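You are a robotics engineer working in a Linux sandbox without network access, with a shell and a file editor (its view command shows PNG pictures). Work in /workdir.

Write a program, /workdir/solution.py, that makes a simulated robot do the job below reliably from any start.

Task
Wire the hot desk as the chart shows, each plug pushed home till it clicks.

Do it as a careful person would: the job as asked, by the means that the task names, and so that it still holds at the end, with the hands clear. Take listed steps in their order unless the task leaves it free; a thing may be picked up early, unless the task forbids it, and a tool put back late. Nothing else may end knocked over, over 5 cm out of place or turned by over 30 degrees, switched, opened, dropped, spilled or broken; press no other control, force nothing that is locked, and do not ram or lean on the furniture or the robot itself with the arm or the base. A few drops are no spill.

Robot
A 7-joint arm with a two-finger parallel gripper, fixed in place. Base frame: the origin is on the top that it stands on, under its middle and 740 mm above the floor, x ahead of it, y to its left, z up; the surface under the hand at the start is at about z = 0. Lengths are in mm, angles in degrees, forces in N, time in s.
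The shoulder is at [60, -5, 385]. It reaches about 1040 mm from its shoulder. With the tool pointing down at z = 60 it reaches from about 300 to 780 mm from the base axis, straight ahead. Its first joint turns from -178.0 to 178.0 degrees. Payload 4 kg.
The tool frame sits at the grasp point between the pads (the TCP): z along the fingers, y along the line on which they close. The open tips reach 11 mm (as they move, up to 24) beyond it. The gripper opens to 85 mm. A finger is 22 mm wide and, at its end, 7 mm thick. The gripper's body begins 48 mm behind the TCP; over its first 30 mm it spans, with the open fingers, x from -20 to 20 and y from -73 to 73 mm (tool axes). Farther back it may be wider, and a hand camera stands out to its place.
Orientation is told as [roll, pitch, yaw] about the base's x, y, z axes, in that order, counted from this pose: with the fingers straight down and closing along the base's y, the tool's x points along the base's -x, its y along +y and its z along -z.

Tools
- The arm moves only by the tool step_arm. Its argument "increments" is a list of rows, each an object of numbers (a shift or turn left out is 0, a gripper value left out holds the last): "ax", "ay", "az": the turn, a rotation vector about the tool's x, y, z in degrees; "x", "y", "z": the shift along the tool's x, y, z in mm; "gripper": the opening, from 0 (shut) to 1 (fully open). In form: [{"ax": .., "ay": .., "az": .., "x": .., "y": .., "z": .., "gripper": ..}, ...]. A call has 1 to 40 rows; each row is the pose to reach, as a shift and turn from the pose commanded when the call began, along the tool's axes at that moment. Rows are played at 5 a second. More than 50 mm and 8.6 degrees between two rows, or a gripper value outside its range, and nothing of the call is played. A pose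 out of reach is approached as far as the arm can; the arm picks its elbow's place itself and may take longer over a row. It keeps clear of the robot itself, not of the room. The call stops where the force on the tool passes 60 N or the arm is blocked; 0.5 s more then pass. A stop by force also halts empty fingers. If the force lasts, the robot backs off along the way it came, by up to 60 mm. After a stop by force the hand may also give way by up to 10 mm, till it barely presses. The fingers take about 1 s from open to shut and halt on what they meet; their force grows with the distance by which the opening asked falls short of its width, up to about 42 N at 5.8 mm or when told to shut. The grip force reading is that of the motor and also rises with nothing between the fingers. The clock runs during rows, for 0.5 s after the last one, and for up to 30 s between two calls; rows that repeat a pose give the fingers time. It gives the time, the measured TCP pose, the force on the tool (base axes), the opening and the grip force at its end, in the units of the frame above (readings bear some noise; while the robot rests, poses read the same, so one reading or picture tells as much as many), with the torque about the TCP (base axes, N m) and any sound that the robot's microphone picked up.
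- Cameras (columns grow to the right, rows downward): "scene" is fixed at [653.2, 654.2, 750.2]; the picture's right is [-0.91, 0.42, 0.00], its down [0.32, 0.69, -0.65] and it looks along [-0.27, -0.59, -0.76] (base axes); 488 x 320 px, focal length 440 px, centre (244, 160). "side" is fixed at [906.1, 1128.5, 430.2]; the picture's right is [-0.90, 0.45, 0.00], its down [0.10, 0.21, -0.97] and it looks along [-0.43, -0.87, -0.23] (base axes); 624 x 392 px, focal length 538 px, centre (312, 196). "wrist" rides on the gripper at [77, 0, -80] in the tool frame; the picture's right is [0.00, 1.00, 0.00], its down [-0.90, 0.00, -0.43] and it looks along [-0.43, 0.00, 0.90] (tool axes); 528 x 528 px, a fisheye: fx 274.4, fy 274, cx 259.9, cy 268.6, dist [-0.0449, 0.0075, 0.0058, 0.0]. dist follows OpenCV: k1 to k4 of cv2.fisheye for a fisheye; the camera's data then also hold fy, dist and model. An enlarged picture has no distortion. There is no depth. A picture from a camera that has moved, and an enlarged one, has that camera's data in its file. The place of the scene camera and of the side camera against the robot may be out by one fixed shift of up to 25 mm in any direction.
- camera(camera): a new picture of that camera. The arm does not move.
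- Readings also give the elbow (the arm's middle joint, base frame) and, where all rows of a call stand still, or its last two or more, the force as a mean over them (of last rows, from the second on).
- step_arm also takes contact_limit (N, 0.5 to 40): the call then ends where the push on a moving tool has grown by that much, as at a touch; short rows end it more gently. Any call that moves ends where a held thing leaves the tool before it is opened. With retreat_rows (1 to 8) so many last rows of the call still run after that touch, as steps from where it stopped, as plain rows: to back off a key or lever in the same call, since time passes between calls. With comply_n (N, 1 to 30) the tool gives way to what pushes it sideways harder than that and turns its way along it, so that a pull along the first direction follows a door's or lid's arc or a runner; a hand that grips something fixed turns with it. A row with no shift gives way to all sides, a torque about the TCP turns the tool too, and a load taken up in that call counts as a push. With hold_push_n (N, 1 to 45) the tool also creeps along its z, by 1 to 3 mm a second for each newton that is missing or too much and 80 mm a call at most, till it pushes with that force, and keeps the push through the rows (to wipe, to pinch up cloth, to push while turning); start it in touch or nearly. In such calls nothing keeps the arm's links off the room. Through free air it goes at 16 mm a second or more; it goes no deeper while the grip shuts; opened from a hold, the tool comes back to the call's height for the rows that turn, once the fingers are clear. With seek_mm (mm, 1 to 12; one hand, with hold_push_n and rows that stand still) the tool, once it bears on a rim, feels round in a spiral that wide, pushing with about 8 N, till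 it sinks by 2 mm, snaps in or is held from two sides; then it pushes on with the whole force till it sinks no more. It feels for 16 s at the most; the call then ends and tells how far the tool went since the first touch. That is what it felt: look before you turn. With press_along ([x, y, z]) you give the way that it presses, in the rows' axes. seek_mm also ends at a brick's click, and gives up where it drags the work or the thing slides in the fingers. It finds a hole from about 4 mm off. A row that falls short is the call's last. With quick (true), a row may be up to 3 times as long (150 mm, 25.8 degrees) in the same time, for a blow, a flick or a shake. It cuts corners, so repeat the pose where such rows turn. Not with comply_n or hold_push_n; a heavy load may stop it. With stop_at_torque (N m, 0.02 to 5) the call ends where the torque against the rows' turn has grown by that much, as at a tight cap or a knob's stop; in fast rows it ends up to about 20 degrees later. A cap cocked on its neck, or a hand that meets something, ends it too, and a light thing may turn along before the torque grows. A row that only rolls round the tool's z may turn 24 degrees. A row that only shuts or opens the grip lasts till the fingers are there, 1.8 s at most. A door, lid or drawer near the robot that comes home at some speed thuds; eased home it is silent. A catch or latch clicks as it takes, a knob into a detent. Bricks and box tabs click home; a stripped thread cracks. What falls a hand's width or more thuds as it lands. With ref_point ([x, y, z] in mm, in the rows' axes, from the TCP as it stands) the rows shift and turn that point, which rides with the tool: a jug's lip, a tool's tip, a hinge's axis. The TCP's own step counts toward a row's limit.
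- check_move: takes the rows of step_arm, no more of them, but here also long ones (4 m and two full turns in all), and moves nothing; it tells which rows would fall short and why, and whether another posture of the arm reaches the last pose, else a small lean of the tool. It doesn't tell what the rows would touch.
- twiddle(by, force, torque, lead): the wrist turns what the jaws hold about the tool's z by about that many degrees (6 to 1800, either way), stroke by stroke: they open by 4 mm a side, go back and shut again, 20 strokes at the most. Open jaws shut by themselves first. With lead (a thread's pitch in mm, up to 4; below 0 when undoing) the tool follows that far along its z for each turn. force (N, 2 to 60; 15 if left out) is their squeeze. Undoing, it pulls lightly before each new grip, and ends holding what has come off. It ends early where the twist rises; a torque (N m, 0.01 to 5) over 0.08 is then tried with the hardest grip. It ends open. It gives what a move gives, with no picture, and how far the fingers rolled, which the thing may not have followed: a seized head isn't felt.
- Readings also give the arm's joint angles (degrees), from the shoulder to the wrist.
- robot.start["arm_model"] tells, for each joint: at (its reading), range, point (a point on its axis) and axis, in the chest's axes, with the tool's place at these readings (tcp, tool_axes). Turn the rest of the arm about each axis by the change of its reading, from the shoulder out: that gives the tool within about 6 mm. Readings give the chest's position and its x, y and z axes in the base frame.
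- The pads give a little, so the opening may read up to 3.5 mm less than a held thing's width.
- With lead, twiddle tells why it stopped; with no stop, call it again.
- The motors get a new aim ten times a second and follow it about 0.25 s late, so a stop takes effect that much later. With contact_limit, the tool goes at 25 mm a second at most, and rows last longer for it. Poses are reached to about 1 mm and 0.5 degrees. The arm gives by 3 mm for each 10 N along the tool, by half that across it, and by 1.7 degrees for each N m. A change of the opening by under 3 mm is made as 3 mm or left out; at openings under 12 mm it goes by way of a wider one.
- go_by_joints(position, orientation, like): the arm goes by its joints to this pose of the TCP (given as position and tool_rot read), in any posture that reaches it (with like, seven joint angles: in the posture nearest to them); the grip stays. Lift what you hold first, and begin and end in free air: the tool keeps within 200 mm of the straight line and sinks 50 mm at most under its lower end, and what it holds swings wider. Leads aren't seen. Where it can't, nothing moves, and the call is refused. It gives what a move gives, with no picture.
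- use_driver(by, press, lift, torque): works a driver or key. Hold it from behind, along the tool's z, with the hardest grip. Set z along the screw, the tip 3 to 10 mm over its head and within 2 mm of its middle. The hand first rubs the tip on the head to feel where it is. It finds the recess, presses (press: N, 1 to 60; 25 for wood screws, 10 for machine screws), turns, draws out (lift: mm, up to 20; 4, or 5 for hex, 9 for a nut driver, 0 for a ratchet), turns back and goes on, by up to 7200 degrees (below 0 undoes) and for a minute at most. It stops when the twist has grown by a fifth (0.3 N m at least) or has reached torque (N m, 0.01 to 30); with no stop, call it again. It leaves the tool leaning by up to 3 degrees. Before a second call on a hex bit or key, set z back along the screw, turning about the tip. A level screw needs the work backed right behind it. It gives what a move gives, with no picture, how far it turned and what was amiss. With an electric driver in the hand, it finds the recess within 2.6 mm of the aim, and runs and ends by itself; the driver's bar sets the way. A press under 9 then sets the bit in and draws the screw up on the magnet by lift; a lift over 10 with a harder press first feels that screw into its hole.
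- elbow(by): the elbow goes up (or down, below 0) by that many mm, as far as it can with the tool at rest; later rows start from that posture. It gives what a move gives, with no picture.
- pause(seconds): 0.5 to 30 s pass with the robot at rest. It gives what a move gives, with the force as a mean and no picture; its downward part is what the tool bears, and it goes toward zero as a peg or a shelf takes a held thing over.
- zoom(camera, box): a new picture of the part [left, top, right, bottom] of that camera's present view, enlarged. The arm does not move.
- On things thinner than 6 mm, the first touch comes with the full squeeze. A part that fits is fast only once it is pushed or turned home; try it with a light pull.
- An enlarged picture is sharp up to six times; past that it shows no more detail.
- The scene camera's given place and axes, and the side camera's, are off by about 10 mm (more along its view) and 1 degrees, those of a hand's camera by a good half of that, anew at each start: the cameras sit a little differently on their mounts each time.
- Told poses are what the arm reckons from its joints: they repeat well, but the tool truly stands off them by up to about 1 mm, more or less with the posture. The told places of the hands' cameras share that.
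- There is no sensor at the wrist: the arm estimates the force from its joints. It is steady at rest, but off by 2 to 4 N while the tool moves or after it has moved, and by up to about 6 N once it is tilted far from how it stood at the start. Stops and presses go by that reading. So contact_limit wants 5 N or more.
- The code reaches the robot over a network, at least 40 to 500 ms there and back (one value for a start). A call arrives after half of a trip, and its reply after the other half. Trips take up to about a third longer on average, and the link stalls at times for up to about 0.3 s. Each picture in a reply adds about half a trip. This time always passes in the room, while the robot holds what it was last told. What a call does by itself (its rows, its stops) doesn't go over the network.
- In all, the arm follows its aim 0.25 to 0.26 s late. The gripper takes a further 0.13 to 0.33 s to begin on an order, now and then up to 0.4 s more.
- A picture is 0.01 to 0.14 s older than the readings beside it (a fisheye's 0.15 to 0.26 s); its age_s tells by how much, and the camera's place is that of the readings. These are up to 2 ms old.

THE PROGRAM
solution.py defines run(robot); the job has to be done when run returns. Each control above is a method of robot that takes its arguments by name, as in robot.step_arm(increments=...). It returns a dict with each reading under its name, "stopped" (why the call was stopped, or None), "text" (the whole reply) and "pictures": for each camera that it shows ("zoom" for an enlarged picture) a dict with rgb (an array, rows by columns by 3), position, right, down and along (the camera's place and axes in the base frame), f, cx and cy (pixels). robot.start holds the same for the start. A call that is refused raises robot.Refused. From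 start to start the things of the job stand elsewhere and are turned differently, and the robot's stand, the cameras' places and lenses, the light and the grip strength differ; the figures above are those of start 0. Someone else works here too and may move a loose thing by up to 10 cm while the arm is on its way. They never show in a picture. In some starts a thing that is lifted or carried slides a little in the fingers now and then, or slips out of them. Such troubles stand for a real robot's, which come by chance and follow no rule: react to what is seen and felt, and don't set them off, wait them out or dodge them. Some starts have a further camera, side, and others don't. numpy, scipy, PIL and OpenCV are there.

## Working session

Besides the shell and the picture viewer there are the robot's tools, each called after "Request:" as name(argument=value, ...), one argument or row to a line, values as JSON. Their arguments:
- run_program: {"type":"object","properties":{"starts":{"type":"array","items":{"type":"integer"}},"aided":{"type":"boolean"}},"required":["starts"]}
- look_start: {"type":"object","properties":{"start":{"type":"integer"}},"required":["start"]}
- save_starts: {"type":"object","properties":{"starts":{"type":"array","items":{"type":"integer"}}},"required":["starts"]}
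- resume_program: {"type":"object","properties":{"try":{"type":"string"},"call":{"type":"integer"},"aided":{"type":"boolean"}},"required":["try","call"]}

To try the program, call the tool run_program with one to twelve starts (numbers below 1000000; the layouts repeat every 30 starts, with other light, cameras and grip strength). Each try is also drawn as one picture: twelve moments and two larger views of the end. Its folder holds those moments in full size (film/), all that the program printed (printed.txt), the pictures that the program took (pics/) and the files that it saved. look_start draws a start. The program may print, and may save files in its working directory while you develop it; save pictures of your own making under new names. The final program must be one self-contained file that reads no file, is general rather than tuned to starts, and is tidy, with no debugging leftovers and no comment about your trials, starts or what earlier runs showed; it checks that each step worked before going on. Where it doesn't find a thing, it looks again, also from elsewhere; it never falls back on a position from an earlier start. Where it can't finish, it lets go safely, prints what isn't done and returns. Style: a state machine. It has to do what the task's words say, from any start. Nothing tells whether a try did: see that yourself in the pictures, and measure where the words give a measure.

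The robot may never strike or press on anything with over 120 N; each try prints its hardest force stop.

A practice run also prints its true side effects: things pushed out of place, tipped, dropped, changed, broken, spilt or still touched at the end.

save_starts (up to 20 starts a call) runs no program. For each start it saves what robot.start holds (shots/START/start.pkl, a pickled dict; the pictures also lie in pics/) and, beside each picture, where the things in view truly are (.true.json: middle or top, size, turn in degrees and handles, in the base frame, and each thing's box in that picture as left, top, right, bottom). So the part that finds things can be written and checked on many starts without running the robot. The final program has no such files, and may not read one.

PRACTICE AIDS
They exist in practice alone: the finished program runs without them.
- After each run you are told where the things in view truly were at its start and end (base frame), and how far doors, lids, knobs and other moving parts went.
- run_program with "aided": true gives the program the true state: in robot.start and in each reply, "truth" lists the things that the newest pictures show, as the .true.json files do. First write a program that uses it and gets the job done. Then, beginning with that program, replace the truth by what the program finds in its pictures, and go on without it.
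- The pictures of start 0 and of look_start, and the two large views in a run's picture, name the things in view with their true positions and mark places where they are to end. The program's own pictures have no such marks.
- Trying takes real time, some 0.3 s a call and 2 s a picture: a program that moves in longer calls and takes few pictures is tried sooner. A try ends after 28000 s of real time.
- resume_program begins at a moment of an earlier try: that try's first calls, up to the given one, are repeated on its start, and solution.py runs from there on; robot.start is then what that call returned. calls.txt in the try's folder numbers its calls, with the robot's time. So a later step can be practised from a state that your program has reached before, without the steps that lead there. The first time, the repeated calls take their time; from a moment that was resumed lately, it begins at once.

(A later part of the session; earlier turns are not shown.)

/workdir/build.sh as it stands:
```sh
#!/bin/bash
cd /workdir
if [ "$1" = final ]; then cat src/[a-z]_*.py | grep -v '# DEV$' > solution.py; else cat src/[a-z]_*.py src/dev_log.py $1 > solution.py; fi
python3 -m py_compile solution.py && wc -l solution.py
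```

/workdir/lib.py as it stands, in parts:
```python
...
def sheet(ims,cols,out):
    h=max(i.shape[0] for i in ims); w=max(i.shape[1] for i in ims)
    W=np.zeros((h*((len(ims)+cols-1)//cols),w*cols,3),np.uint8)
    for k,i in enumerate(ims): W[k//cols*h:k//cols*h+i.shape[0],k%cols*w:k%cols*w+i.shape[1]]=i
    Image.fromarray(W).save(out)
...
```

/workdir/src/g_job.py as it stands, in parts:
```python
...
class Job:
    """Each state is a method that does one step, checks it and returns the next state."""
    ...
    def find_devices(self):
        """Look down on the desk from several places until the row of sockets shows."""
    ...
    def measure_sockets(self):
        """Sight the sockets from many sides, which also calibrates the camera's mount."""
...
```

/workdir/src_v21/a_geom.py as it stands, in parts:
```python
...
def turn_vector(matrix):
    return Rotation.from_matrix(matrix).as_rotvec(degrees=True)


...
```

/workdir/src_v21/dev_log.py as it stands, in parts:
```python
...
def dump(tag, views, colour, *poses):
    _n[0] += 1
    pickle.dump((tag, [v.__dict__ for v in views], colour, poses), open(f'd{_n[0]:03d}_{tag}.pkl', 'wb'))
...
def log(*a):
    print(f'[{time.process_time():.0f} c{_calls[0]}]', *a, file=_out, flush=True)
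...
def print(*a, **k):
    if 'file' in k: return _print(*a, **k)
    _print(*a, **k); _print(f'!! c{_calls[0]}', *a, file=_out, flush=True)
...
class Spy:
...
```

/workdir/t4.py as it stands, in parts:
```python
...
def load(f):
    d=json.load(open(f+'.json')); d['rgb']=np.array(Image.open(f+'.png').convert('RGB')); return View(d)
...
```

```bash
cd /workdir && sed -n 300,560p src/g_job.py
```

```text
    def holding(self):
        return self.hold is not None and self.arm.opening > self.plug.kind.body[2] - 3

    def check_hold(self):
        """See that the plug is still in the fingers, and allow for any slide or roll."""
        arm, colour = self.arm, self.plug.colour
        arm.rest()
        if not self.holding():
            raise Setback(f"the {colour} plug has slipped out")
        view = arm.zoom(place_in(arm.pose @ self.hold, (4, 0, 0)), 36)
        slid, roll, share = fit_held(view, colour, self.hold, arm.opening)
        log('  hold', round(arm.opening, 1), round(share, 2), round(slid, 1), round(roll), true_hold(arm.pose @ self.hold, colour))  # DEV
        dump('hold', [view], colour, view.hand @ self.hold @ pose((slid, 0, 0), turn([roll, 0, 0])))  # DEV
        self.hold = self.hold @ pose((slid * (abs(slid) > 1.2), 0, 0),
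                                     turn([roll * (abs(roll) > 3), 0, 0]))
        if self.plan.goal.socket and (share < 0.4 or abs(slid) > 7):
            raise Setback(f"the {colour} plug has shifted far in the fingers")
        return roll

    def plan_carry(self, goal):
        """The postures that take the held plug to above a goal, or None."""
        arm = self.arm
        way = self.desk.carry_plan(self.plug, self.hold, goal, [arm.pose], arm.joints)
        if way:
            self.plan, self.end = self.plan._replace(goal=goal), way[0]
        return way and way[3]

    def carry(self):
        """Take the plug to above its goal."""
        others = self.desk.goals(self.plug) if self.plan.goal.socket else []
        for goal in [self.plan.goal, *others]:
            way = self.plan_carry(goal)
            if way is not None:
                self.arm.follow(way)
                return self.insert if goal.socket else self.lay_down
        raise Setback(f"no free way for the {self.plug.colour} plug")

    # ---- putting a plug down

    def hoist(self):
        """Lift the held plug until its lead hangs free, and lay the lead out on the open desk."""
        arm, desk, plug = self.arm, self.desk, self.plug
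        self.picks[plug.colour] = 0
        x, y, _ = desk.in_row(arm.pose)[:3, 3]
        arm.hover(place_in(self.row, (np.clip(x, 80, 520), np.clip(y, -200, -40), HANGING)))
        for socket in CHART[plug.colour]:
            desk.standing.pop(socket, None)
        for goal in desk.lane_ends(plug.colour):
            for end in desk.ends(goal, plug.kind, self.hold):
                tool = end @ inverse(self.hold)
                descent = chain([shifted(tool, 130 * UP), shifted(tool, 50 * UP), tool])
                joints = joint_path(descent, self.room)[1]
                if joints is not None and self.room.hand_clearance(descent, 30.0, False).min() > 5:
                    behind = end[:3, 3] - 280 * goal.poses[0][:3, 0]
                    arm.hover(np.array([*behind[:2], HANGING]), joints[0])
                    arm.travel(joints[:1])
                    arm.follow(joints[:-2])
                    self.plan, self.end = self.plan._replace(goal=goal), end
                    return self.lay_down
        raise Setback(f"no place to lay the {plug.colour} lead")

    def put_back(self):
        """Find a place on the desk for the held plug."""
        arm, desk = self.arm, self.desk
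        arm.move(shifted(arm.pose, max(0, 90 - tip_height(arm.pose)) * UP), contact_limit=25)
        held = Plug(self.plug.colour, arm.pose @ self.hold)
        for goal in [*desk.better_places(held), *desk.places(held, range(0, 360, 45))[:60]]:
            if self.plan_carry(goal) is not None:
                return self.carry
        self.plan = self.plan._replace(goal=desk.lane_ends(held.colour)[0])
        return self.hoist

    def lay_down(self):
        """Lower the held plug until it rests, to take it anew."""
        self.arm.move(shifted(self.end, -2 * UP) @ inverse(self.hold), contact_limit=8)
        return self.release

    def withdraw(self):
        """Draw the open fingers back from their work, then away from the sockets and up."""
        arm, start = self.arm, self.arm.pose
        outs = (110, 50, 0) if self.desk.in_row(start)[1, 3] > -25 else (0,)
        least = min(self.room.hand_clearance(start, arm.opening) - 1, 2)
        for out, (back, up) in product(outs, ((50, 0), (25, 25), (0, 40))):
            clear = backed(start, back, up)
            for T in ways_out(shifted(clear, out * self.desk.front), CORD_HEIGHT):
                poses = chain([start, clear, T])
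                if (self.room.hand_clearance(poses, arm.opening).min() > least
                        and joint_path(poses, self.room, arm.joints)[1] is not None):
                    arm.move(clear, contact_limit=12)
                    if gap(arm.pose, clear)[0] > 4: log('  withdraw off', (arm.pose - clear)[:3, 3], arm.stopped, arm.force)  # DEV
                    if not arm.stopped:
                        arm.move(T, contact_limit=12)
                    if arm.stopped: log('  withdraw stopped', arm.stopped, arm.force)  # DEV
                    return
        log('  retreat')  # DEV
        arm.retreat()

    def release(self):
        """Ease off, let go and get clear."""
        if self.plan.goal.socket:
            self.press(self.arm.pose, 5)
        if self.plan.goal.socket: log('  eased', self.arm.force, round(self.depth(), 1))  # DEV
        self.arm.fingers(self.arm.opening + RELEASE)
        if self.plan.goal.socket: log('  eased, open', self.arm.force, round(self.depth(), 1))  # DEV
        self.hold = None
        self.withdraw()
        self.desk.loose = []
        return self.choose if self.desk.standing else self.survey

    # ---- plugging in

    def depth(self):
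        """How deep the held plug's tip is in its socket, by the arm's readings."""
        rise = self.desk.rise(self.arm.pose @ self.hold, self.plan.goal.socket)
        return self.plug.kind.nose[0] - rise

    def press(self, T, force, **options):
        """Go to a pose while pushing straight down."""
        self.arm.play(between(self.arm.pose, T, 20, 4) + [T] * 7, hold_push_n=force,
                      press_along=(-self.arm.pose[2, :3]).tolist(), **options)

    def is_in(self):
        """Whether the nose is in the hole: it lies deep, or it sinks under a firmer push."""
        depth = self.depth()
        if depth > 0.33 * self.plug.kind.nose[0]:
            return True
        self.press(self.arm.pose, 15)
        log('  firm', round(self.depth(), 1))  # DEV
        return self.depth() > max(depth + 1.2, 2.0)

    def insert(self):
        """Lower the plug with a light push, and feel round if its nose lands on the rim."""
        arm, plug, (_, socket, final) = self.arm, self.plug, self.plan.goal
        for aside in (0, 3, -3):
            start = self.end @ pose((0, 0, aside))
            if not arm.move(shifted(start, 12 * UP) @ inverse(self.hold), contact_limit=15):
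                raise Setback(f"something is in the way above {socket}")
            if abs(self.check_hold()) > 15:
                return self.carry
            arm.move(start @ inverse(self.hold), contact_limit=8)
            aimed = arm.pose
            self.press(aimed, 9)
            log('  light', socket, round(self.depth(), 1), (inverse(self.end) @ arm.pose @ self.hold)[1:3, 3])  # DEV
            if self.is_in():
                self.press(shifted(arm.pose, (arm.pose - aimed)[:3, 3] * (1, 1, 0)), 9)
                return self.push_home if final else self.park
            self.press(arm.pose, 9, seek_mm=5)
            log('  seek', round(self.depth(), 1), (inverse(self.end) @ arm.pose @ self.hold)[1:3, 3], str(arm.stopped)[17:170])  # DEV
            if self.is_in():
                return self.push_home if final else self.park
            arm.move(shifted(arm.pose, 8 * UP), contact_limit=30)
        raise Setback(f"the {plug.colour} plug does not find {socket}")

    def park(self):
        """Leave the plug standing in the socket, short of its latch, to take it with another grip."""
        arm, socket = self.arm, self.plan.goal.socket
        for force in (12, 14):
            if self.depth() < 0.6 * self.plug.kind.nose[0]:
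                self.press(arm.pose, force)
        log('  parked', round(self.depth(), 1))  # DEV
        self.desk.standing[socket] = Plug(self.plug.colour, arm.pose @ self.hold, socket)
        return self.release

    def push_home(self):
        """Push the plug straight in until it clicks; if it sticks, rock it to and fro."""
        arm, plug, socket = self.arm, self.plug, self.plan.goal.socket
        pivot = pose(self.desk.sockets[socket], arm.pose[:3, :3])
        from_pivot = inverse(pivot) @ arm.pose
        for force, angle in [(16, 0), (22, 0), (25, 0), (25, 3), (25, -3), (25, 6), (25, -6),
                             (31, 0), (31, 3), (31, -3)]:
            T = pivot @ pose(axes=turn([0, angle, 0])) @ from_pivot
            T[2, 3] = arm.pose[2, 3]
            if angle and self.room.hand_clearance(T, arm.opening) < -2:
                continue
            self.press(T, force)
            if force > 16: log('  push', socket, force, angle, round(self.depth(), 1), arm.sounds[self.taken:], (inverse(self.end) @ arm.pose @ self.hold)[1:3, 3])  # DEV
            clicked_before = plug.socket == socket and force > 22
            if arm.heard("snap", self.taken) or clicked_before and self.depth() > plug.kind.nose[0]:
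                self.press(arm.pose, 20)
                self.desk.fill(socket, plug.colour, self.end)
                self.picks[plug.colour] = 0
                return self.release
            if not self.holding() or self.depth() > plug.kind.nose[0] + 4:
                break
        raise Setback(f"the {plug.colour} plug does not click into {socket}")

    # ---- checking the work

    def shows_empty(self, view, socket):
        near = pose(self.desk.sockets[socket], self.row[:3, :3])
        return find_socket(view, socket, near, 4) is not None

    def is_home(self, T, socket):
        return self.desk.rise(T, socket) < (2.2 if socket in self.pressed else 1.2)

    def look_at(self, plug):
        """Where a plug that has clicked in stands now, or None if it has left its socket."""
        arm, desk = self.arm, self.desk
        mouth, fits = desk.sockets[plug.socket], []
        for slant in (None, 0, -0.5, 0.5):
            if slant is not None and not arm.try_aim(
                    mouth, [desk.front + k * UP + slant * self.row[:3, 0] for k in (0.8, 1.3, 2)],
                    270, 10):
                continue
            camera = arm.pose @ arm.mount
            ray = unit(mouth - camera[:3, 3])
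            if ray @ camera[:3, 2] < 0.85 or ray[2] < -0.92 or ray @ desk.front > -0.3:
                continue
            view = arm.zoom(plug.pose[:3, 3], 38)
            if self.shows_empty(view, plug.socket):
                return None
            T, share = fit_standing([view], plug.colour, plug.pose, mouth, (0,))
            log('  seen', plug.socket, slant, round(share, 2), round(desk.rise(T, plug.socket), 1))  # DEV
            dump('seen', [view], plug.colour, T)  # DEV
            if share > 0.55 and self.is_home(T, plug.socket):
                return T
            fits.append((T, share))
        T, share = best_fit(fits, 0) if fits else (plug.pose, 1)
        return T if share > 0.55 else plug.pose if share > 0.25 else None

    def verify(self):
        """See that the plugs are still home, and take up again any that is not."""
        desk = self.desk
        self.heeded = len(self.arm.sounds)
        for socket, plug in sorted(desk.home.items(), key=lambda item: PORTS[item[0]].along):
            T = self.look_at(plug)
            if T is None or not self.is_home(T, socket):
                print(f"The {plug.colour} plug has come loose from {socket}.")
                desk.empty(socket)
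                if T is not None:
                    desk.standing[socket] = Plug(plug.colour, T, socket)
        if len(desk.home) < 2 * len(CHART) or self.arm.heard("pop", self.heeded):
            return self.survey
        return self.finish

    def finish(self):
        """Leave the hand open and high over the front of the desk."""
        if self.desk:
            self.arm.hover(place_in(self.row, (280, -200, 350)))
        return None

    def recover(self):
        """After a setback: put down what is held, get the hand clear and look again."""
        arm = self.arm
        if self.holding():
            if self.plan.goal is None or self.plan.goal.socket:
                return self.put_back
            if self.desk.in_row(arm.pose)[1, 3] < -50:
                arm.move(shifted(arm.pose, (20 - tip_height(arm.pose)) * UP), contact_limit=8)
        self.hold = None
        arm.fingers(max(arm.opening, 30))
        if self.desk and arm.is_low():
            self.withdraw()
        if self.setbacks >= MOST_SETBACKS:
            return self.finish
        return self.survey if self.desk else self.find_devices


def run(robot):
    Job(robot).run()
```

```bash
cd /workdir && ls runs/024_start122 | head -30; ls runs/024_start122/pics | head -40; head -30 runs/024_start122/log.txt; head -50 runs/024_start122/calls.txt | cut -c1-220; cat lib.py
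```

```text
calls.txt
d001_inspect.pkl
d002_last.pkl
d003_hold.pkl
d004_hold.pkl
d005_inspect.pkl
d006_last.pkl
d007_hold.pkl
d008_inspect.pkl
d009_last.pkl
d010_hold.pkl
d011_hold.pkl
d012_inspect.pkl
d013_last.pkl
d014_hold.pkl
d015_hold.pkl
d016_inspect.pkl
d017_last.pkl
d018_before.pkl
d019_after.pkl
d020_hold.pkl
d021_inspect.pkl
d022_last.pkl
d023_before.pkl
d024_after.pkl
d025_hold.pkl
d026_hold.pkl
d027_inspect.pkl
d028_last.pkl
d029_before.pkl
000_scene.json
000_scene.png
000_side.json
000_side.png
000_wrist.json
000_wrist.png
006_zoom.json
006_zoom.png
007_zoom.json
007_zoom.png
012_zoom.json
012_zoom.png
013_zoom.json
013_zoom.png
018_zoom.json
018_zoom.png
019_zoom.json
019_zoom.png
027_zoom.json
027_zoom.png
028_zoom.json
028_zoom.png
035_zoom.json
035_zoom.png
036_zoom.json
036_zoom.png
044_zoom.json
044_zoom.png
045_zoom.json
045_zoom.png
046_zoom.json
046_zoom.png
051_zoom.json
051_zoom.png
057_zoom.json
057_zoom.png
058_zoom.json
058_zoom.png
059_zoom.json
059_zoom.png
[1 c0] > find_devices
[2 c6] row 0.6091251 [704.85 300.85   0.  ] -135.0 [ 42.   12.8  30.6  88.8 -10.3  76.   42.1]
[2 c6] > measure_sockets
[4 c48] drift [-0.4   0.78  0.68] looks 6 miss 0.23 3.98 row [705.79 302.84  -0.69] -134.9
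[4 c48] > survey
[5 c54]   spot yellow [ 490. -106.] 0 0.08
[5 c54]   spot blue [ 524. -228.] 0 0.08
[5 c54]   spot yellow [ 84. -82.] 172 0.02
[5 c54]   spot black [574. -78.] 0 0.01
[5 c54]   spot blue [ 120. -196.] 172 0.09
[5 c54]   spot black [170. -70.] 172 0.01
[5 c54]   spot white [ 492. -166.] 30 0.05
[5 c54]   spot white [ 112. -274.] 180 0.07
[5 c54] > choose
[7 c54] > inspect
[9 c62]   inspect yellow  0.99 [ 491.04 -104.82    7.46] -3 [-0.42 -2.22] [[10.0, 20.0], [20.0, 20.0]]
[10 c62]   plan ('panel SPARE', False) [ 0.81 -0.05 -0.58]
[10 c62] > take
[11 c72]   last look 0.92 [-1.59  1.48  0.01] [ 0.22  0.01 -0.65]
[11 c77]   hold 14.8 0.76 0.1 0 
[11 c77] > carry
[12 c86] > insert
[12 c89]   hold 14.8 0.65 0.5 0 
[12 c91]   light panel SPARE -0.8 [-1.45  0.75]
[12 c92]   firm 5.5
[12 c93] > park
[12 c95]   parked 5.5
[12 c95] > release
[12 c96]   eased [0.24 0.25 5.58] 5.6
[12 c97]   eased, open [-0.55  0.26  0.58] 7.0
1 1.4 s step_arm
2 5.6 s go_by_joints
3 7.0 s go_by_joints
4 8.2 s pause
5 8.3 s zoom
6 8.5 s zoom
7 13.6 s go_by_joints
8 16.8 s go_by_joints
9 18.0 s pause
10 18.1 s zoom
11 18.3 s zoom
12 23.2 s go_by_joints
13 25.6 s go_by_joints
14 26.8 s pause
15 26.9 s zoom
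16 27.1 s zoom
17 28.8 s go_by_joints
18 30.1 s go_by_joints
19 33.1 s go_by_joints
20 34.3 s go_by_joints
21 35.5 s pause
22 35.5 s zoom
23 35.9 s zoom
24 37.2 s go_by_joints
25 41.2 s go_by_joints
26 42.9 s go_by_joints
27 44.7 s go_by_joints
28 45.8 s pause
29 45.9 s zoom
30 46.1 s zoom
31 48.2 s go_by_joints
32 52.4 s go_by_joints
33 55.4 s go_by_joints
34 56.3 s go_by_joints
35 57.5 s pause
36 57.6 s zoom
37 57.8 s zoom
38 58.0 s zoom
39 62.7 s go_by_joints
40 64.7 s go_by_joints
41 65.9 s pause
42 66.0 s zoom
43 70.5 s go_by_joints
44 74.7 s go_by_joints
45 75.9 s pause
46 76.0 s zoom
47 76.2 s zoom
48 76.4 s zoom
49 80.8 s go_by_joints
50 82.5 s go_by_joints
import glob,pickle,sys,json,time
src=''.join(open(f).read() for f in sorted(glob.glob('/workdir/src/[a-z]_*.py')))
exec(compile(src,'ALL','exec'))
from PIL import Image
np.set_printoptions(precision=2,suppress=True,linewidth=200)
def mkview(d):
    v=View.__new__(View); v.__dict__.update(d); return v
def draw(view,T,colour,size=None):
    im=np.clip(view.rgb*(110/np.median(view.rgb)),0,255).astype(np.uint8); im=cv2.resize(im,None,fx=2,fy=2,interpolation=cv2.INTER_CUBIC)
    p,n,r,parts=outline(view,T,kind_of(colour)); m,s=outline_pixels(view,T,p,n,r)
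    out,w=find_edges(view,None if T[2,3]>20 and colour in ('white','black') else CONTRAST[colour],m,n,s,parts,0.5)
    for a,b,c,o,ww in zip(m,n,s,out,w):
        t=b[::-1]*[1,-1]*c*0.6
        cv2.line(im,tuple(np.round((2*(a-t)-.5)*16).astype(int)),tuple(np.round((2*(a+t)-.5)*16).astype(int)),(0,255,0) if abs(o)<.3 and ww>.15 else (255,0,0),1,cv2.LINE_AA,4)
    c=2*view.pixels(T[:3,3]+T[:3,0]*2); h=int(min(2*s.mean()*30,520))
    c=np.clip(c,h,im.shape[0]-h).astype(int)
    return cv2.resize(im[c[1]-h:c[1]+h,c[0]-h:c[0]+h],(size or 400,)*2,interpolation=cv2.INTER_AREA)
def sheet(ims,cols,out):
    h=max(i.shape[0] for i in ims); w=max(i.shape[1] for i in ims)
    W=np.zeros((h*((len(ims)+cols-1)//cols),w*cols,3),np.uint8)
    for k,i in enumerate(ims): W[k//cols*h:k//cols*h+i.shape[0],k%cols*w:k%cols*w+i.shape[1]]=i
    Image.fromarray(W).save(out)
def log(*a): print(*a)
def dump(*a): pass
class FakeRobot:
    class Refused(Exception): pass
    def __init__(s,st): s.start=pickle.load(open(f'/workdir/shots/{st}/start.pkl','rb'))
def mock(st,x,y,b):
    j=Job(FakeRobot(st)); j.row=frame((x,y,0),level(b),UP); j.room.furnish(j.row); j.desk=Desk(j.room,j.row)
    j.desk.maps={c:np.zeros((len(DESK_ACROSS),len(DESK_ALONG)),np.float32) for c in CHART}
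    return j
def why(room,T,opening,desk=False):
    balls=hand_balls(opening); P=place_in(T,balls[:,:3]); out=[]
    for n,(A,m,h) in room.boxes.items():
        b=np.abs((P-m)@A)-h; d=np.linalg.norm(np.maximum(b,0),axis=1)+np.minimum(b.max(axis=1),0)-balls[:,3]
        out.append((round(d.min(),1),n,balls[d.argmin()].round().tolist()))
    return min(out)
def truth_plugs(st):
    T={}
    for f in glob.glob(f'/workdir/shots/{st}/pics/*.true.json'):
        for t in json.load(open(f))['things']:
            if 'plug' in t['name']: T[tuple(t['centre'])]=t
    return [Plug(t['name'].split()[0],frame(t['centre'],level(t['yaw']+90),UP)) for t in T.values()]
```

```bash
cd /workdir && cat runs/024_start122/pics/012_zoom.json; echo; cat runs/024_start122/printed.txt | head -40; python3 - <<'E'
from lib import *
import glob
fs=sorted(glob.glob('runs/024_start122/pics/0[0-6]*_zoom.png'))[:16]
sheet([cv2.resize(np.array(Image.open(f).convert('RGB')),(400,400)) for f in fs],4,'v/c.png'); print(fs)
E
```

```text
{"position": [542.9, 251.5, 346.3], "right": [-0.2583, -0.958, 0.1246], "down": [-0.9643, 0.2637, 0.028], "along": [-0.0597, -0.1129, -0.9919], "f": 581.8, "cx": 418.6, "cy": 539.7, "age_s": 0.183}
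take: the yellow plug has shifted far in the fingers
insert: the yellow plug has shifted far in the fingers
insert: the yellow plug has shifted far in the fingers
take: the yellow plug has shifted far in the fingers
insert: the yellow plug has shifted far in the fingers
take: the yellow plug has shifted far in the fingers
take: the yellow plug has shifted far in the fingers
inspect: the arm was held up on its way (None)
take: the yellow plug has shifted far in the fingers
take: the yellow plug has moved
inspect: the yellow plug does not show clearly
take: the yellow plug has moved
inspect: the yellow plug does not show clearly
inspect: the yellow plug does not show clearly
take: the yellow plug has moved
inspect: the yellow plug does not show clearly
inspect: the yellow plug does not show clearly
take: the yellow plug has shifted far in the fingers
take: the yellow plug has shifted far in the fingers
insert: the yellow plug has shifted far in the fingers
take: the yellow plug has shifted far in the fingers
take: the yellow plug does not come up
inspect: the yellow plug does not show clearly
take: the yellow plug has shifted far in the fingers
insert: the yellow plug has shifted far in the fingers
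take: the yellow plug has shifted far in the fingers
take: the yellow plug has shifted far in the fingers
insert: the yellow plug has shifted far in the fingers
insert: the yellow plug has shifted far in the fingers
insert: the yellow plug has shifted far in the fingers
inspect: the yellow plug does not show clearly
Not done: blue lead at panel DATA, blue lead at dock DATA, white lead at dock USB, white lead at light USB, yellow lead at panel PHONE, yellow lead at phone LINE, black lead at panel POWER, black lead at dock POWER
['runs/024_start122/pics/006_zoom.png', 'runs/024_start122/pics/007_zoom.png', 'runs/024_start122/pics/012_zoom.png', 'runs/024_start122/pics/013_zoom.png', 'runs/024_start122/pics/018_zoom.png', 'runs/024_start122/pics/019_zoom.png', 'runs/024_start122/pics/027_zoom.png', 'runs/024_start122/pics/028_zoom.png', 'runs/024_start122/pics/035_zoom.png', 'runs/024_start122/pics/036_zoom.png', 'runs/024_start122/pics/044_zoom.png', 'runs/024_start122/pics/045_zoom.png', 'runs/024_start122/pics/046_zoom.png', 'runs/024_start122/pics/051_zoom.png', 'runs/024_start122/pics/057_zoom.png', 'runs/024_start122/pics/058_zoom.png']
```

View /workdir/v/c.png

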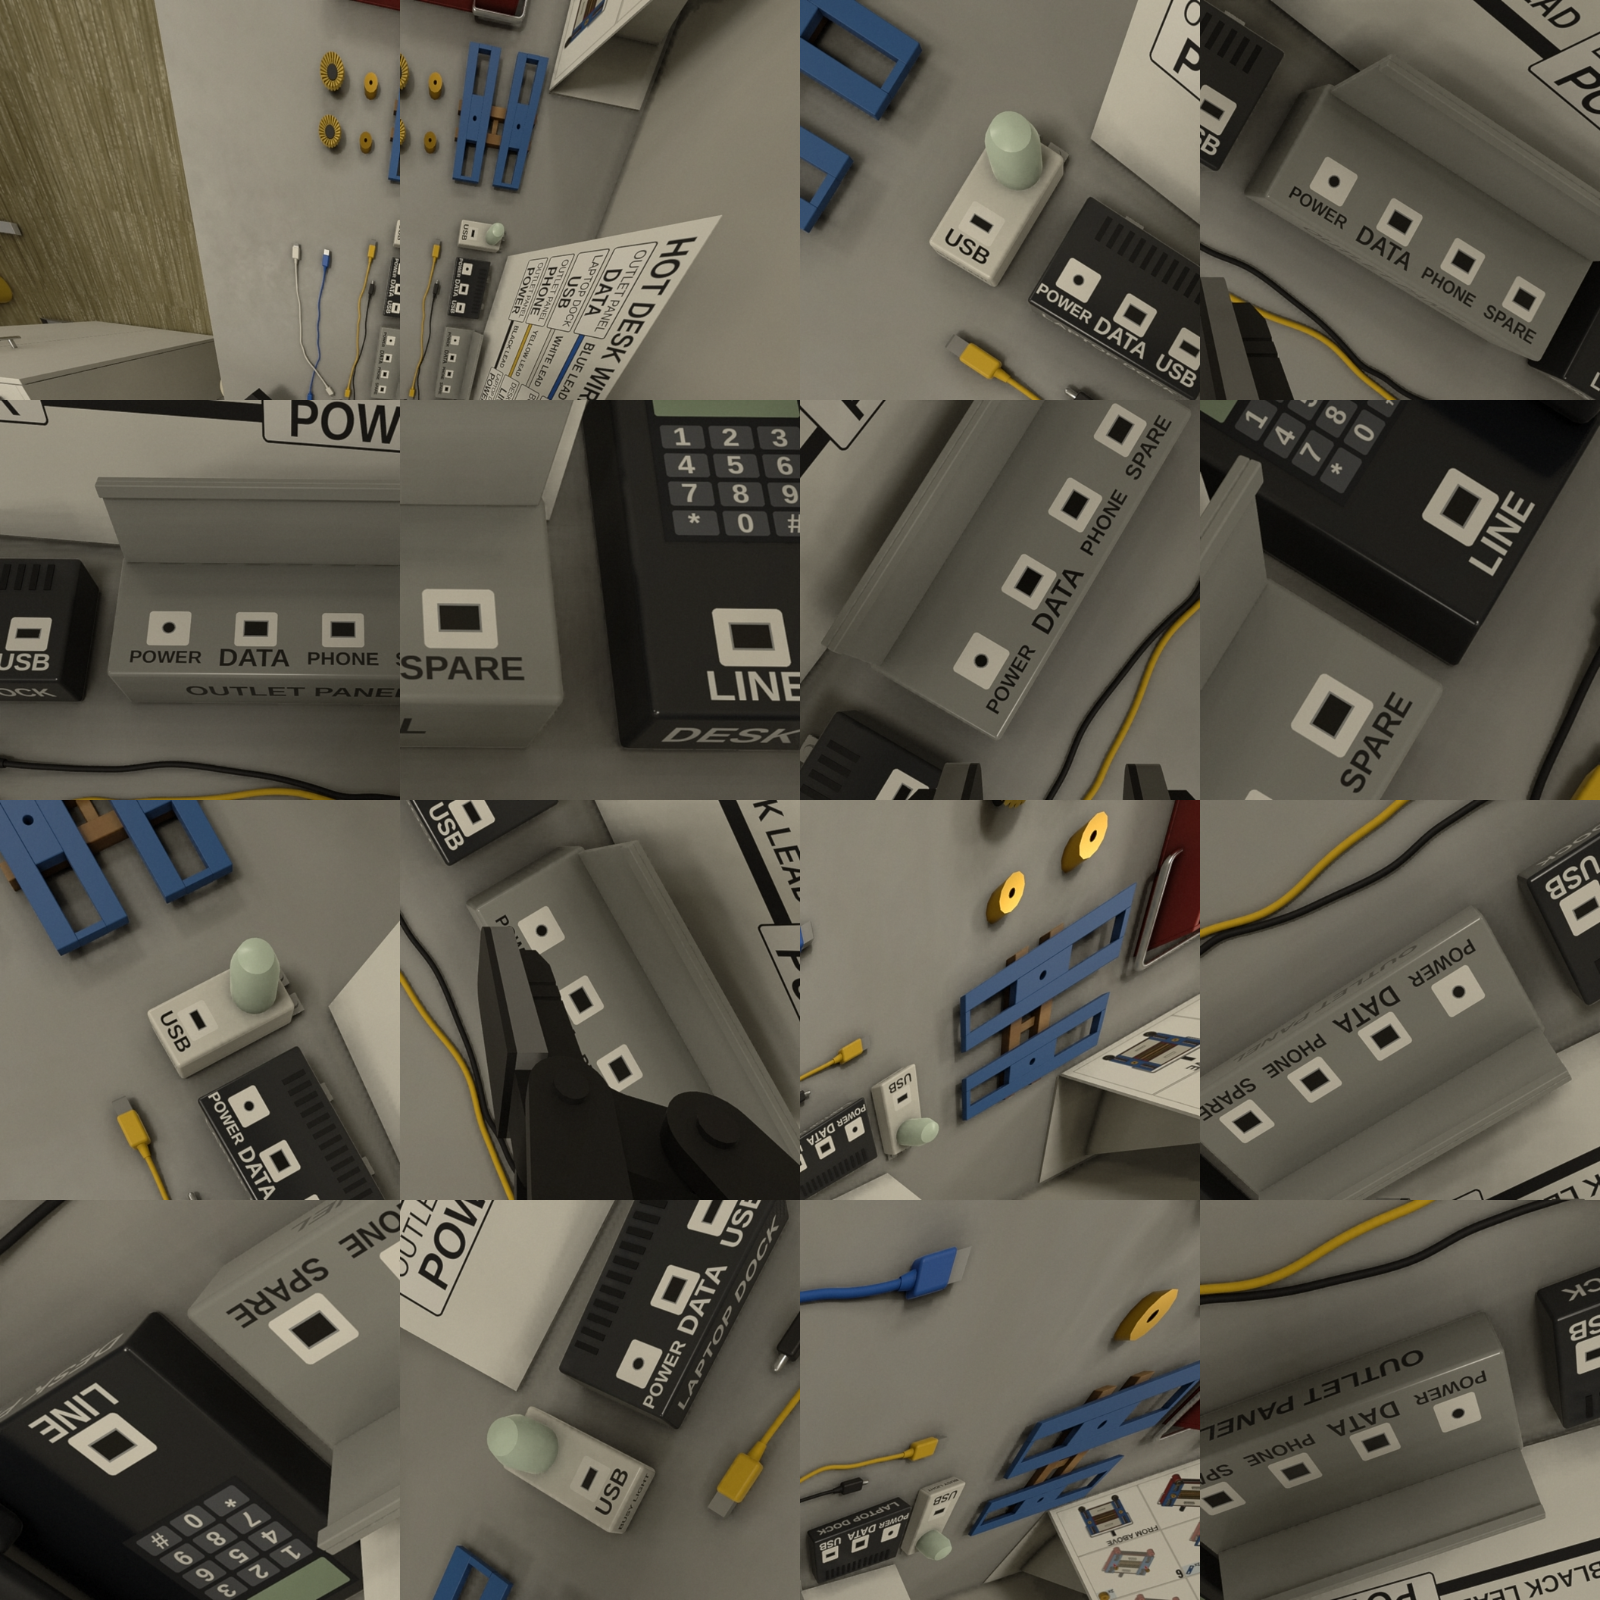

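Request:
save_starts(
  starts=[122,2],
)

```text
shots/122: start.pkl, pics/000_scene.true.json, pics/000_wrist.true.json, pics/000_side.true.json
shots/2: start.pkl, pics/000_scene.true.json, pics/000_wrist.true.json, pics/000_side.true.json
```

```bash
cd /workdir && ls runs/024_start122 | grep -v '^d[0-9]\|^s[0-9]'; cat src/dev_x.py; python3 - <<'E'
import json,glob
for st in (122,2):
    T={}
    for f in sorted(glob.glob(f'shots/{st}/pics/*.true.json')):
        for t in json.load(open(f))['things']:
            T[(t['name'],tuple(t['centre']))]=t
    print(st)
    for k,t in sorted(T.items()):
        if 'plug' not in k[0]: print('  ',k,t.get('size'),t.get('yaw'))
E
```

```text
calls.txt
film
film.png
log.txt
pics
printed.txt
solution.py
def run(robot):
    job=Job(Spy(robot)); job.find_devices(); job.measure_sockets()
122
   ('black lead', (384.0, 93.0, 3.0)) None None
   ('blue lead', (328.0, 220.0, 3.0)) None None
   ('corner brush', (641.0, 511.0, 11.0)) [46.0, 46.0, 22.0] 45.0
   ('thumb nut', (693.0, 459.0, 7.0)) [26.0, 26.0, 13.0] 45.0
   ('white lead', (310.0, 253.0, 4.0)) None None
   ('yellow lead', (434.0, 162.0, 3.0)) None None
2
   ('black lead', (384.0, 93.0, 3.0)) None None
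   ('blue lead', (328.0, 220.0, 3.0)) None None
   ('white lead', (310.0, 253.0, 4.0)) None None
   ('wiring chart', (612.0, -17.0, 140.0)) [420.0, 155.0, 279.0] -140.0
   ('yellow lead', (434.0, 162.0, 3.0)) None None
```

```bash
cd /workdir && cp -r src src_v22 && cat > src/dev_x.py <<'E'
_adjust = adjust
def adjust(sightings, row):
    r = _adjust(sightings, row)
    pickle.dump((sightings, row), open(f'sight{len({s[1] for s in sightings})}.pkl', 'wb'))
    log('adjust', r[0], r[1][:3, 3], turn_vector(r[1][:3, :3]), r[2][:3, 3], r[3])
    return r
def run(robot):
    job=Job(Spy(robot)); job.find_devices(); job.measure_sockets()
E
./build.sh src/dev_x.py
```

```text
2162 solution.py
```

Request:
run_program(
  starts=[122],
)

```text
start 122: the program ran to its end; ended at 74 s after 48 calls; force stops 0; side effects: none; picture: runs/026_start122/film.png
truly, at the start (base frame, mm): blue lead middle [328.0, 220.0, 3.0]; blue plug middle [482.0, 352.0, 7.0], turned -50.0 degrees; blue plug middle [173.0, 91.0, 7.0], turned 134.0 degrees; white lead middle [310.0, 253.0, 4.0]; white plug middle [433.0, 409.0, 5.0], turned -47.0 degrees; white plug middle [242.0, 70.0, 5.0], turned 169.0 degrees; yellow lead middle [434.0, 162.0, 3.0]; yellow plug middle [586.0, 297.0, 7.0], turned -49.0 degrees; yellow plug middle [283.0, 28.0, 7.0], turned 132.0 degrees; black lead middle [384.0, 93.0, 3.0]; black plug middle [532.0, 229.0, 6.0], turned -50.0 degrees; black plug middle [244.0, -50.0, 6.0], turned 137.0 degrees; corner brush middle [641.0, 511.0, 11.0], turned 45.0 degrees; thumb nut middle [693.0, 459.0, 7.0], turned 45.0 degrees
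truly, at the end (base frame, mm): blue lead middle [328.0, 220.0, 3.0]; blue plug middle [482.0, 352.0, 7.0], turned -50.0 degrees; blue plug middle [173.0, 91.0, 7.0], turned 134.0 degrees; white lead middle [310.0, 253.0, 4.0]; white plug middle [433.0, 409.0, 5.0], turned -47.0 degrees; white plug middle [242.0, 70.0, 5.0], turned 169.0 degrees; yellow lead middle [434.0, 162.0, 3.0]; yellow plug middle [586.0, 297.0, 7.0], turned -49.0 degrees; yellow plug middle [283.0, 28.0, 7.0], turned 132.0 degrees; black lead middle [384.0, 93.0, 3.0]; black plug middle [532.0, 229.0, 6.0], turned -50.0 degrees; black plug middle [244.0, -50.0, 6.0], turned 137.0 degrees; wiring chart middle [612.0, -17.0, 140.0], turned -140.0 degrees
```

```bash
cd /workdir && cat runs/026_start122/log.txt | cut -c1-400; python3 - <<'E'
from lib import *
import glob
f=sorted(glob.glob('runs/026_start122/sight*.pkl'))[-1]
s,row=pickle.load(open(f,'rb'))
r=adjust(s,row)
for a,m in zip(s,r[3]): print(a[0],a[1],round(m,2))
E
```

```text
[2 c6] row 0.61003804 [704.85 300.85   0.  ] -135.0 [ 41.9  12.8  30.5  88.6 -10.2  76.2  41.9]
[2 c23] adjust [-0.21  0.78  0.05] [-1.69  0.48 11.75] [-0.03 -0.01 -0.03] [709.06 302.67   0.06] [0.05 0.05 0.02 0.02]
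[2 c30] adjust [-0.49  0.84  0.46] [ 0.28  1.61 12.84] [-0.01  0.13 -0.23] [707.36 301.2    0.35] [0.1  0.05 0.02 0.05 0.09]
[3 c38] adjust [-0.55  0.78  0.52] [-0.23  0.27  6.95] [-0.33  0.27 -0.3 ] [707.14 301.85   0.17] [0.71 0.14 0.66 0.29 0.26 0.18 0.69 0.1 ]
[3 c42] adjust [-0.53  0.81  0.5 ] [0.13 0.49 7.47] [-0.2   0.06 -0.55] [705.76 302.7   -0.23] [0.75 0.08 0.69 0.21 0.22 0.24 0.82 0.08 3.76]
[4 c48] adjust [-0.41  0.78  0.07] [-1.24 -2.27  7.86] [-0.83  0.32 -0.61] [706.22 302.64  -0.61] [0.79 0.08 0.8  0.27 0.27 0.16 0.42 0.13 4.2  0.09 0.48 0.13]
[4 c48] drift [-0.41  0.78  0.07] looks 6 miss 0.27 4.2 row [706.22 302.64  -0.61] -134.95
panel PHONE 1 0.79
panel SPARE 1 0.08
panel PHONE 2 0.8
panel SPARE 2 0.27
dock USB 3 0.27
dock USB 4 0.16
panel PHONE 4 0.42
panel SPARE 4 0.13
dock USB 5 4.2
dock USB 7 0.09
panel PHONE 7 0.48
panel SPARE 7 0.13
```

```bash
cd /workdir && grep -h -E '\] row |drift' runs/02[0-4]_start*/log.txt | cut -c1-150
```

```text
[2 c5] row 0.9124545 [290. 392.   0.] 0.0 [ 40.4  12.9  29.1  88.5 -10.3  76.1  42. ]
[4 c39] drift [ 0.4  -0.9   0.52] miss 0.03 0.15 row [285.25 384.91   0.36] -0.0
[2 c6] row 0.46975562 [629.36 168.32   0.  ] -134.0 [-13.4  17.3 -43.   86.2   9.8  76.3  22.4]
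[4 c10] row 0.46975562 [629.36 168.32   0.  ] -134.0 [  2.5  26.1 -50.5  77.8  15.7  81.4  48.8]
[6 c15] row 0.9661551 [642.85 166.85   0.  ] -135.0 [  3.1  18.4 -11.2  80.    9.   80.5 -75.1]
[9 c48] drift [0.86 0.1  0.48] miss 0.06 0.2 row [636.25 162.53   0.33] -135.01
[2 c6] row 0.89213747 [280.02 375.91   0.  ] 1.0 [-14.7  17.2 -44.6  86.8  10.3  75.9  21.9]
[4 c42] drift [-0.26  0.69  0.61] miss 0.04 0.16 row [284.43 383.93  -0.05] 0.12
[2 c6] row 0.93744355 [670.85 190.85   0.  ] -135.0 [ 32.9  13.3   1.1  86.5   3.3  76.  -40.6]
[4 c39] drift [0.37 0.95 0.53] miss 0.05 0.16 row [671.67 197.57   0.05] -135.02
[2 c5] row 0.9299659 [288. 390.   0.] 0.0 [40.6 13.  29.  88.3 -9.9 76.2 41.9]
[4 c48] drift [ 0.35 -0.8   0.26] looks 7 miss 0.03 0.16 row [285.26 384.79   0.36] 0.0
[2 c6] row 0.47157425 [629.36 168.32   0.  ] -134.0 [-14.2  17.2 -43.7  86.6   9.8  75.9  22. ]
[4 c10] row 0.47157425 [629.36 168.32   0.  ] -134.0 [  3.   26.1 -50.   77.7  15.7  81.6  48.5]
[6 c15] row 0.9684149 [642.85 166.85   0.  ] -135.0 [  3.4  18.4 -11.   80.1   9.   80.5 -75. ]
[9 c57] drift [0.91 0.15 0.7 ] looks 7 miss 0.05 0.19 row [636.24 162.41   0.19] -135.01
[2 c6] row 0.87799215 [282.05 387.24   0.  ] -1.0000000000000029 [ 21.9  14.  -13.   86.1   7.   76.5 -43.9]
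[4 c49] drift [ 0.88 -0.29  0.56] looks 7 miss 0.04 0.18 row [285.02 384.8   -0.04] -0.03
[2 c6] row 0.5295036 [699.36 158.32   0.  ] -134.0 [-14.6  17.4 -44.5  86.4  10.   76.2  22. ]
[4 c10] row 0.5295036 [699.36 158.32   0.  ] -134.0 [  2.8  26.  -50.3  77.8  15.9  81.6  48.6]
[7 c15] row 0.9566574 [700.27 171.98   0.  ] -134.50000000000003 [  3.4  18.5 -10.9  79.8   8.8  80.8 -75.2]
[10 c60] drift [0.23 0.92 0.73] looks 8 miss 0.04 0.18 row [706.92 162.33   0.48] -135.01
[2 c6] row 0.8172228 [288. 400.   0.] 0.0 [40.7 12.8 28.9 88.6 -9.9 76.1 41.5]
[4 c44] drift [0.38 0.9  0.23] looks 7 miss 0.04 0.16 row [284.51 384.97   0.61] 0.07
[2 c6] row 0.9366091 [292.01 375.38   0.  ] 0.5 [ 32.   13.   -0.3  86.9   3.9  75.7 -41.3]
[4 c49] drift [-0.71  0.54  0.46] looks 7 miss 0.04 0.17 row [286.47 384.65  -0.31] 0.03
[2 c6] row 0.89837945 [672.11 195.59   0.  ] -134.50000000000003 [ 32.9  13.2   1.2  86.7   3.4  75.8 -40.5]
[4 c48] drift [ 0.53 -0.3   0.74] looks 7 miss 0.05 0.2 row [672.21 197.9    0.15] -134.96
[2 c6] row 0.94122714 [280. 382.   0.] 0.0 [-14.6  17.2 -44.3  86.7  10.   76.1  22.4]
[4 c51] drift [-0.21  0.76  0.38] looks 7 miss 0.04 0.16 row [285.34 385.26  -0.03] -0.06
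[2 c5] row 0.9436597 [290.   385.05   0.  ] -0.499999999999932 [39.3 12.5 27.3 88.7 -9.4 75.8 41.3]
[4 c49] drift [-0.87 -0.66  0.66] looks 7 miss 0.04 0.14 row [285.91 385.45   0.35] -0.19
[2 c6] row 0.90642387 [286. 388.   0.] 0.0 [39.9 12.8 27.8 88.4 -9.5 76.1 41. ]
[4 c50] drift [0.5  0.65 0.44] looks 7 miss 0.03 0.13 row [285.31 384.64   0.24] 0.03
[2 c6] row 0.7326267 [714.11 229.59   0.  ] -134.50000000000003 [-14.3  17.  -43.4  86.7   9.4  75.9  22.9]
[4 c46] drift [-0.7   0.55  0.39] looks 7 miss 0.06 0.2 row [708.2  232.44   0.54] -135.03
[2 c6] row 0.6091251 [704.85 300.85   0.  ] -135.0 [ 42.   12.8  30.6  88.8 -10.3  76.   42.1]
[4 c48] drift [-0.4   0.78  0.68] looks 6 miss 0.23 3.98 row [705.79 302.84  -0.69] -134.9
[2 c6] row 0.66800404 [706.6  233.04   0.  ] -133.5 [-14.7  17.5 -44.5  86.4  10.1  76.2  22.2]
[4 c47] drift [0.64 0.61 0.38] looks 7 miss 0.06 0.2 row [706.8  233.95   0.15] -134.88
[2 c6] row 0.9293141 [288.04 378.86   0.  ] 1.5000000000000002 [-14.5  17.6 -44.6  86.3  10.4  76.4  21.8]
[4 c49] drift [0.64 0.53 0.54] looks 7 miss 0.04 0.14 row [285.23 385.06  -0.08] -0.0
[2 c5] row 0.8677054 [278.02 385.91   0.  ] 1.0 [ 53.   14.7  46.1  88.8 -14.9  77.3  47. ]
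[4 c50] drift [0.61 0.46 0.38] looks 7 miss 0.04 0.14 row [285.54 385.31  -0.15] -0.05
[2 c6] row 0.60717225 [670.51 195.61   0.  ] -133.5 [-14.1  17.2 -43.9  86.5  10.1  76.   21.9]
[4 c41] drift [0.8  0.62 0.73] looks 6 miss 0.07 0.18 row [671.78 197.83   0.29] -135.08
[2 c6] row 0.9553214 [286. 386.   0.] 0.0 [ 41.   12.7  29.3  88.8 -10.   76.   41.6]
[4 c49] drift [-0.33  0.75  0.46] looks 7 miss 0.04 0.28 row [284.53 384.72   0.21] 0.07
[2 c6] row 0.72780365 [706.4 233.8   0. ] -134.0 [-14.   17.  -43.4  86.6   9.7  76.   22.5]
[4 c46] drift [-0.22  0.65  0.09] looks 7 miss 0.05 0.18 row [706.55 233.46  -0.09] -134.96
```

```bash
cd /workdir && grep -h -E 'withdraw|retreat' runs/02[0-4]_start*/log.txt | cut -c1-150 | head -30; echo; grep -n -E 'c6[89][0-9]\]|c7[0-9][0-9]\]|!! c(6[89]|7)[0-9]+ ' runs/024_start123/log.txt | cut -c1-230 | head -70; echo; grep -h ' seek ' runs/02[0-4]_start*/log.txt | cut -c1-200
```

```text
[34 c197]   withdraw stopped None [ 1.7  0.8 -0.4]
[37 c237]   withdraw stopped None [ 1.1  0.2 -0.2]
[49 c329]   withdraw stopped stopped in row 2: the force on the tool changed by as much as was asked; the commanded pose now lies on the row's line, a
[57 c382]   withdraw stopped None [ 0.9  0.5 -1.1]
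[63 c437]   withdraw stopped None [ 0.2  1.9 -0.3]
[67 c487]   withdraw stopped None [ 1.6  1.7 -1.2]
[71 c539]   withdraw stopped None [0.3 2.7 1.2]
[80 c627]   withdraw stopped None [1.4 1.  0.1]
[85 c677]   withdraw stopped None [ 0.5  2.  -0.6]
[24 c147]   withdraw stopped None [-1.5 -0.3  0.3]
[34 c181]   withdraw stopped None [-0.2  0.5 -1.2]
[40 c236]   withdraw stopped None [-0.6 -1.4 -1.7]
[48 c271]   withdraw stopped None [ 0.2 -0.3 -0.6]
[62 c353]   withdraw stopped None [-0.9 -0.5 -1.8]
[66 c383]   withdraw stopped None [ 0.5  0.6 -1. ]
[70 c434]   withdraw stopped None [-0.4 -0.5 -1.7]
[77 c486]   withdraw stopped None [-1.8 -1.3 -1.2]
[88 c573]   withdraw stopped None [-2.  -1.3 -1.8]
[95 c626]   withdraw stopped None [-0.2 -0.5 -1.7]
[100 c675]   withdraw stopped None [-2.4 -2.2 -0.9]
[10 c99]   withdraw stopped None [ 0.4 -0.8 -0.8]
[13 c138]   withdraw stopped None [-0.4  0.6  1.3]
[34 c243]   withdraw stopped None [ 1.7 -0.8  2.9]
[38 c279]   withdraw stopped None [1.  0.2 0.8]
[50 c350]   retreat
[55 c386]   retreat
[98 c664]   withdraw stopped None [-0.4 -0.9 -0.9]
[102 c701]   withdraw stopped None [ 1.2 -0.1  2.3]
[108 c754]   withdraw stopped None [-0.2  0.9  0. ]
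[114 c799]   withdraw stopped None [ 1.3  0.3 -2.1]

272:[105 c682]   inspect blue  0.94 [ 129.49 -186.41    6.52] -108 [-0.92  0.01] [[20.0, 20.0], [20.0, 20.0]]
273:[105 c682]   plan ('dock DATA', True) [-0.23 -0.7  -0.68]
274:[105 c682] > take
275:[105 c690]   last look 1.0 [ 0.51  0.01 -0.01] [-0.01  0.01  0.21]
276:[106 c695]   hold 15.2 0.72 -0.2 0 
277:[106 c695] > carry
278:[106 c700] > insert
279:[106 c703]   hold 14.8 0.54 -0.5 0 
280:[106 c705]   light dock DATA 0.4 [-0.3  -0.69]
281:[106 c706]   firm 1.4
282:[107 c707]   seek 5.8 [ 0.1  -8.77] 
283:[107 c707] > push_home
284:[107 c709]   push dock DATA 22 0 11.1 [] [  0.03 -12.15]
285:[107 c710]   push dock DATA 25 0 11.1 [] [ -0.07 -12.22]
286:[107 c711]   push dock DATA 25 3 11.7 [] [  0.07 -12.87]
287:[107 c712]   push dock DATA 25 -3 11.1 [] [  0.01 -11.44]
288:[107 c713]   push dock DATA 25 6 13.5 [] [ -0.11 -12.  ]
289:[107 c714]   push dock DATA 25 -6 12.5 [] [-0.17 -8.7 ]
290:[107 c715]   push dock DATA 31 0 15.7 [] [-0.03 -7.54]
291:[107 c716]   push dock DATA 31 3 16.2 [] [-0.2  -7.78]
292:[107 c717]   push dock DATA 31 -3 15.2 [] [-0.05 -6.86]
293:!! c717 push_home: the blue plug does not click into dock DATA
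294:[107 c717] > recover
295:[107 c717] > put_back
296:[149 c718] > carry
297:[150 c727] > lay_down
298:[150 c728] > release
299:[150 c731] > survey
300:[152 c748]   spot blue [  52. -112.] -135 0.04
301:[152 c748]   spot white [ 520. -232.] 0 0.07
302:[152 c748]   spot white [ 114. -254.] 180 0.07
303:[152 c748]   spot black [ 770. -218.] -45 0.0
304:[152 c748]   spot black [ 714. -162.] 135 0.0
305:[152 c748] > choose
306:[152 c748] > inspect
307:[154 c758]   inspect blue  0.99 [  51.76 -113.58    7.06] -132 [-3.64  0.59] [[20.0, 20.0], [20.0, 20.0]]
308:[154 c758]   plan ('dock DATA', True) [-0.47 -0.52 -0.71]
309:[154 c758] > take
310:[154 c769]   last look 0.94 [ 0.35 -0.05 -0.  ] [0.03 0.   0.18]
311:[155 c774]   hold 14.8 0.7 0.0 0 
312:[155 c774] > carry
313:[155 c780] > insert
314:[156 c783]   hold 14.8 0.77 0.5 0 
315:[156 c785]   light dock DATA 4.6 [-0.06 -1.93]
316:[156 c786] > push_home
317:[156 c788]   push dock DATA 22 0 7.7 [] [-0.23 -1.54]
318:[156 c789]   push dock DATA 25 0 8.0 [] [-0.26 -1.69]
319:[156 c790]   push dock DATA 25 3 8.5 [] [-0.43 -2.3 ]
320:[156 c791]   push dock DATA 25 -3 13.6 ['snap'] [-0.62 -0.62]
321:[156 c792] > release
322:[156 c793]   eased [-4.7   2.61  6.08] 13.5
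323:[156 c794]   eased, open [-0.57  1.46 -0.01] 13.4
324:[156 c796] > survey

[56 c376]   seek 4.5 [-0.95  1.32] 
[34 c239]   seek 7.2 [ 1.89 -0.61]  it sank and bears again, or is held from two sides; the commanded pose is now the measured one
[150 c1018]   seek 4.5 [-1.29  0.72] 
[156 c1069]   seek 3.7 [-1.53  4.52] 
[86 c537]   seek 2.0 [  3.58 -10.73] 
[88 c544]   seek 2.8 [2.26 1.26] 
[134 c873]   seek 5.5 [-0.92  3.37] 
[159 c1065]   seek 5.7 [-1.07 -0.74] 
[150 c1090]   seek 3.5 [ 0.37 -6.41] 
[204 c1316]   seek 0.8 [ 7.49 -3.91] 
[224 c1391]   seek -1.2 [-1.19 -0.71] 
[225 c1400]   seek 1.2 [-8.19  1.67] 
[30 c216]   seek 3.2 [-1.56 -0.84]  it sank and bears again, or is held from two sides; the commanded pose is now the measured one
[52 c376]   seek 5.0 [ 0.6  -1.08] 
[26 c245]   seek 3.6 [-0.87 -2.6 ]  it sank and bears again, or is held from two sides; the commanded pose is now the measured one
[47 c447]   seek 4.4 [-1.5   2.49]  it sank and bears again, or is held from two sides; the commanded pose is now the measured one
[84 c514]   seek 2.4 [-2.15 -1.86]  it sank and bears again, or is held from two sides; the commanded pose is now the measured one
[85 c523]   seek 7.2 [-2.04 -1.83]  it sank and bears again, or is held from two sides; the commanded pose is now the measured one
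[119 c697]   seek 7.5 [ 1.96 -0.19]  it sank and bears again, or is held from two sides; the commanded pose is now the measured one
[200 c1074]   seek 7.1 [-3.49  1.2 ]  it sank and bears again, or is held from two sides; the commanded pose is now the measured one
[243 c1376]   seek 3.4 [-0.84 -0.15] 
[249 c1432]   seek 6.6 [-1.29 -0.86]  it sank and bears again, or is held from two sides; the commanded pose is now the measured one
[175 c439]   seek -2.6 [11.12 -2.05] 
[209 c577]   seek 5.2 [-1.47  0.04]  it sank and bears again, or is held from two sides; the commanded pose is now the measured one
[337 c1148]   seek 5.5 [-2.06 -6.11] 
[364 c1285]   seek 2.4 [-2.36 -0.12]  it sank and bears again, or is held from two sides; the commanded pose is now the measured one
[447 c1715]   seek 0.8 [-1.62 -0.25]  it sank and bears again, or is held from two sides; the commanded pose is now the measured one
[36 c216]   seek 6.9 [-2.25  0.01]  it sank and bears again, or is held from two sides; the commanded pose is now the measured one
[107 c707]   seek 5.8 [ 0.1  -8.77] 
[50 c386]   seek 2.6 [ 0.23 -0.73]  it sank and bears again, or is held from two sides; the commanded pose is now the measured one
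[51 c395]   seek 5.0 [-1.23  1.14]  it sank and bears again, or is held from two sides; the commanded pose is now the measured one
```

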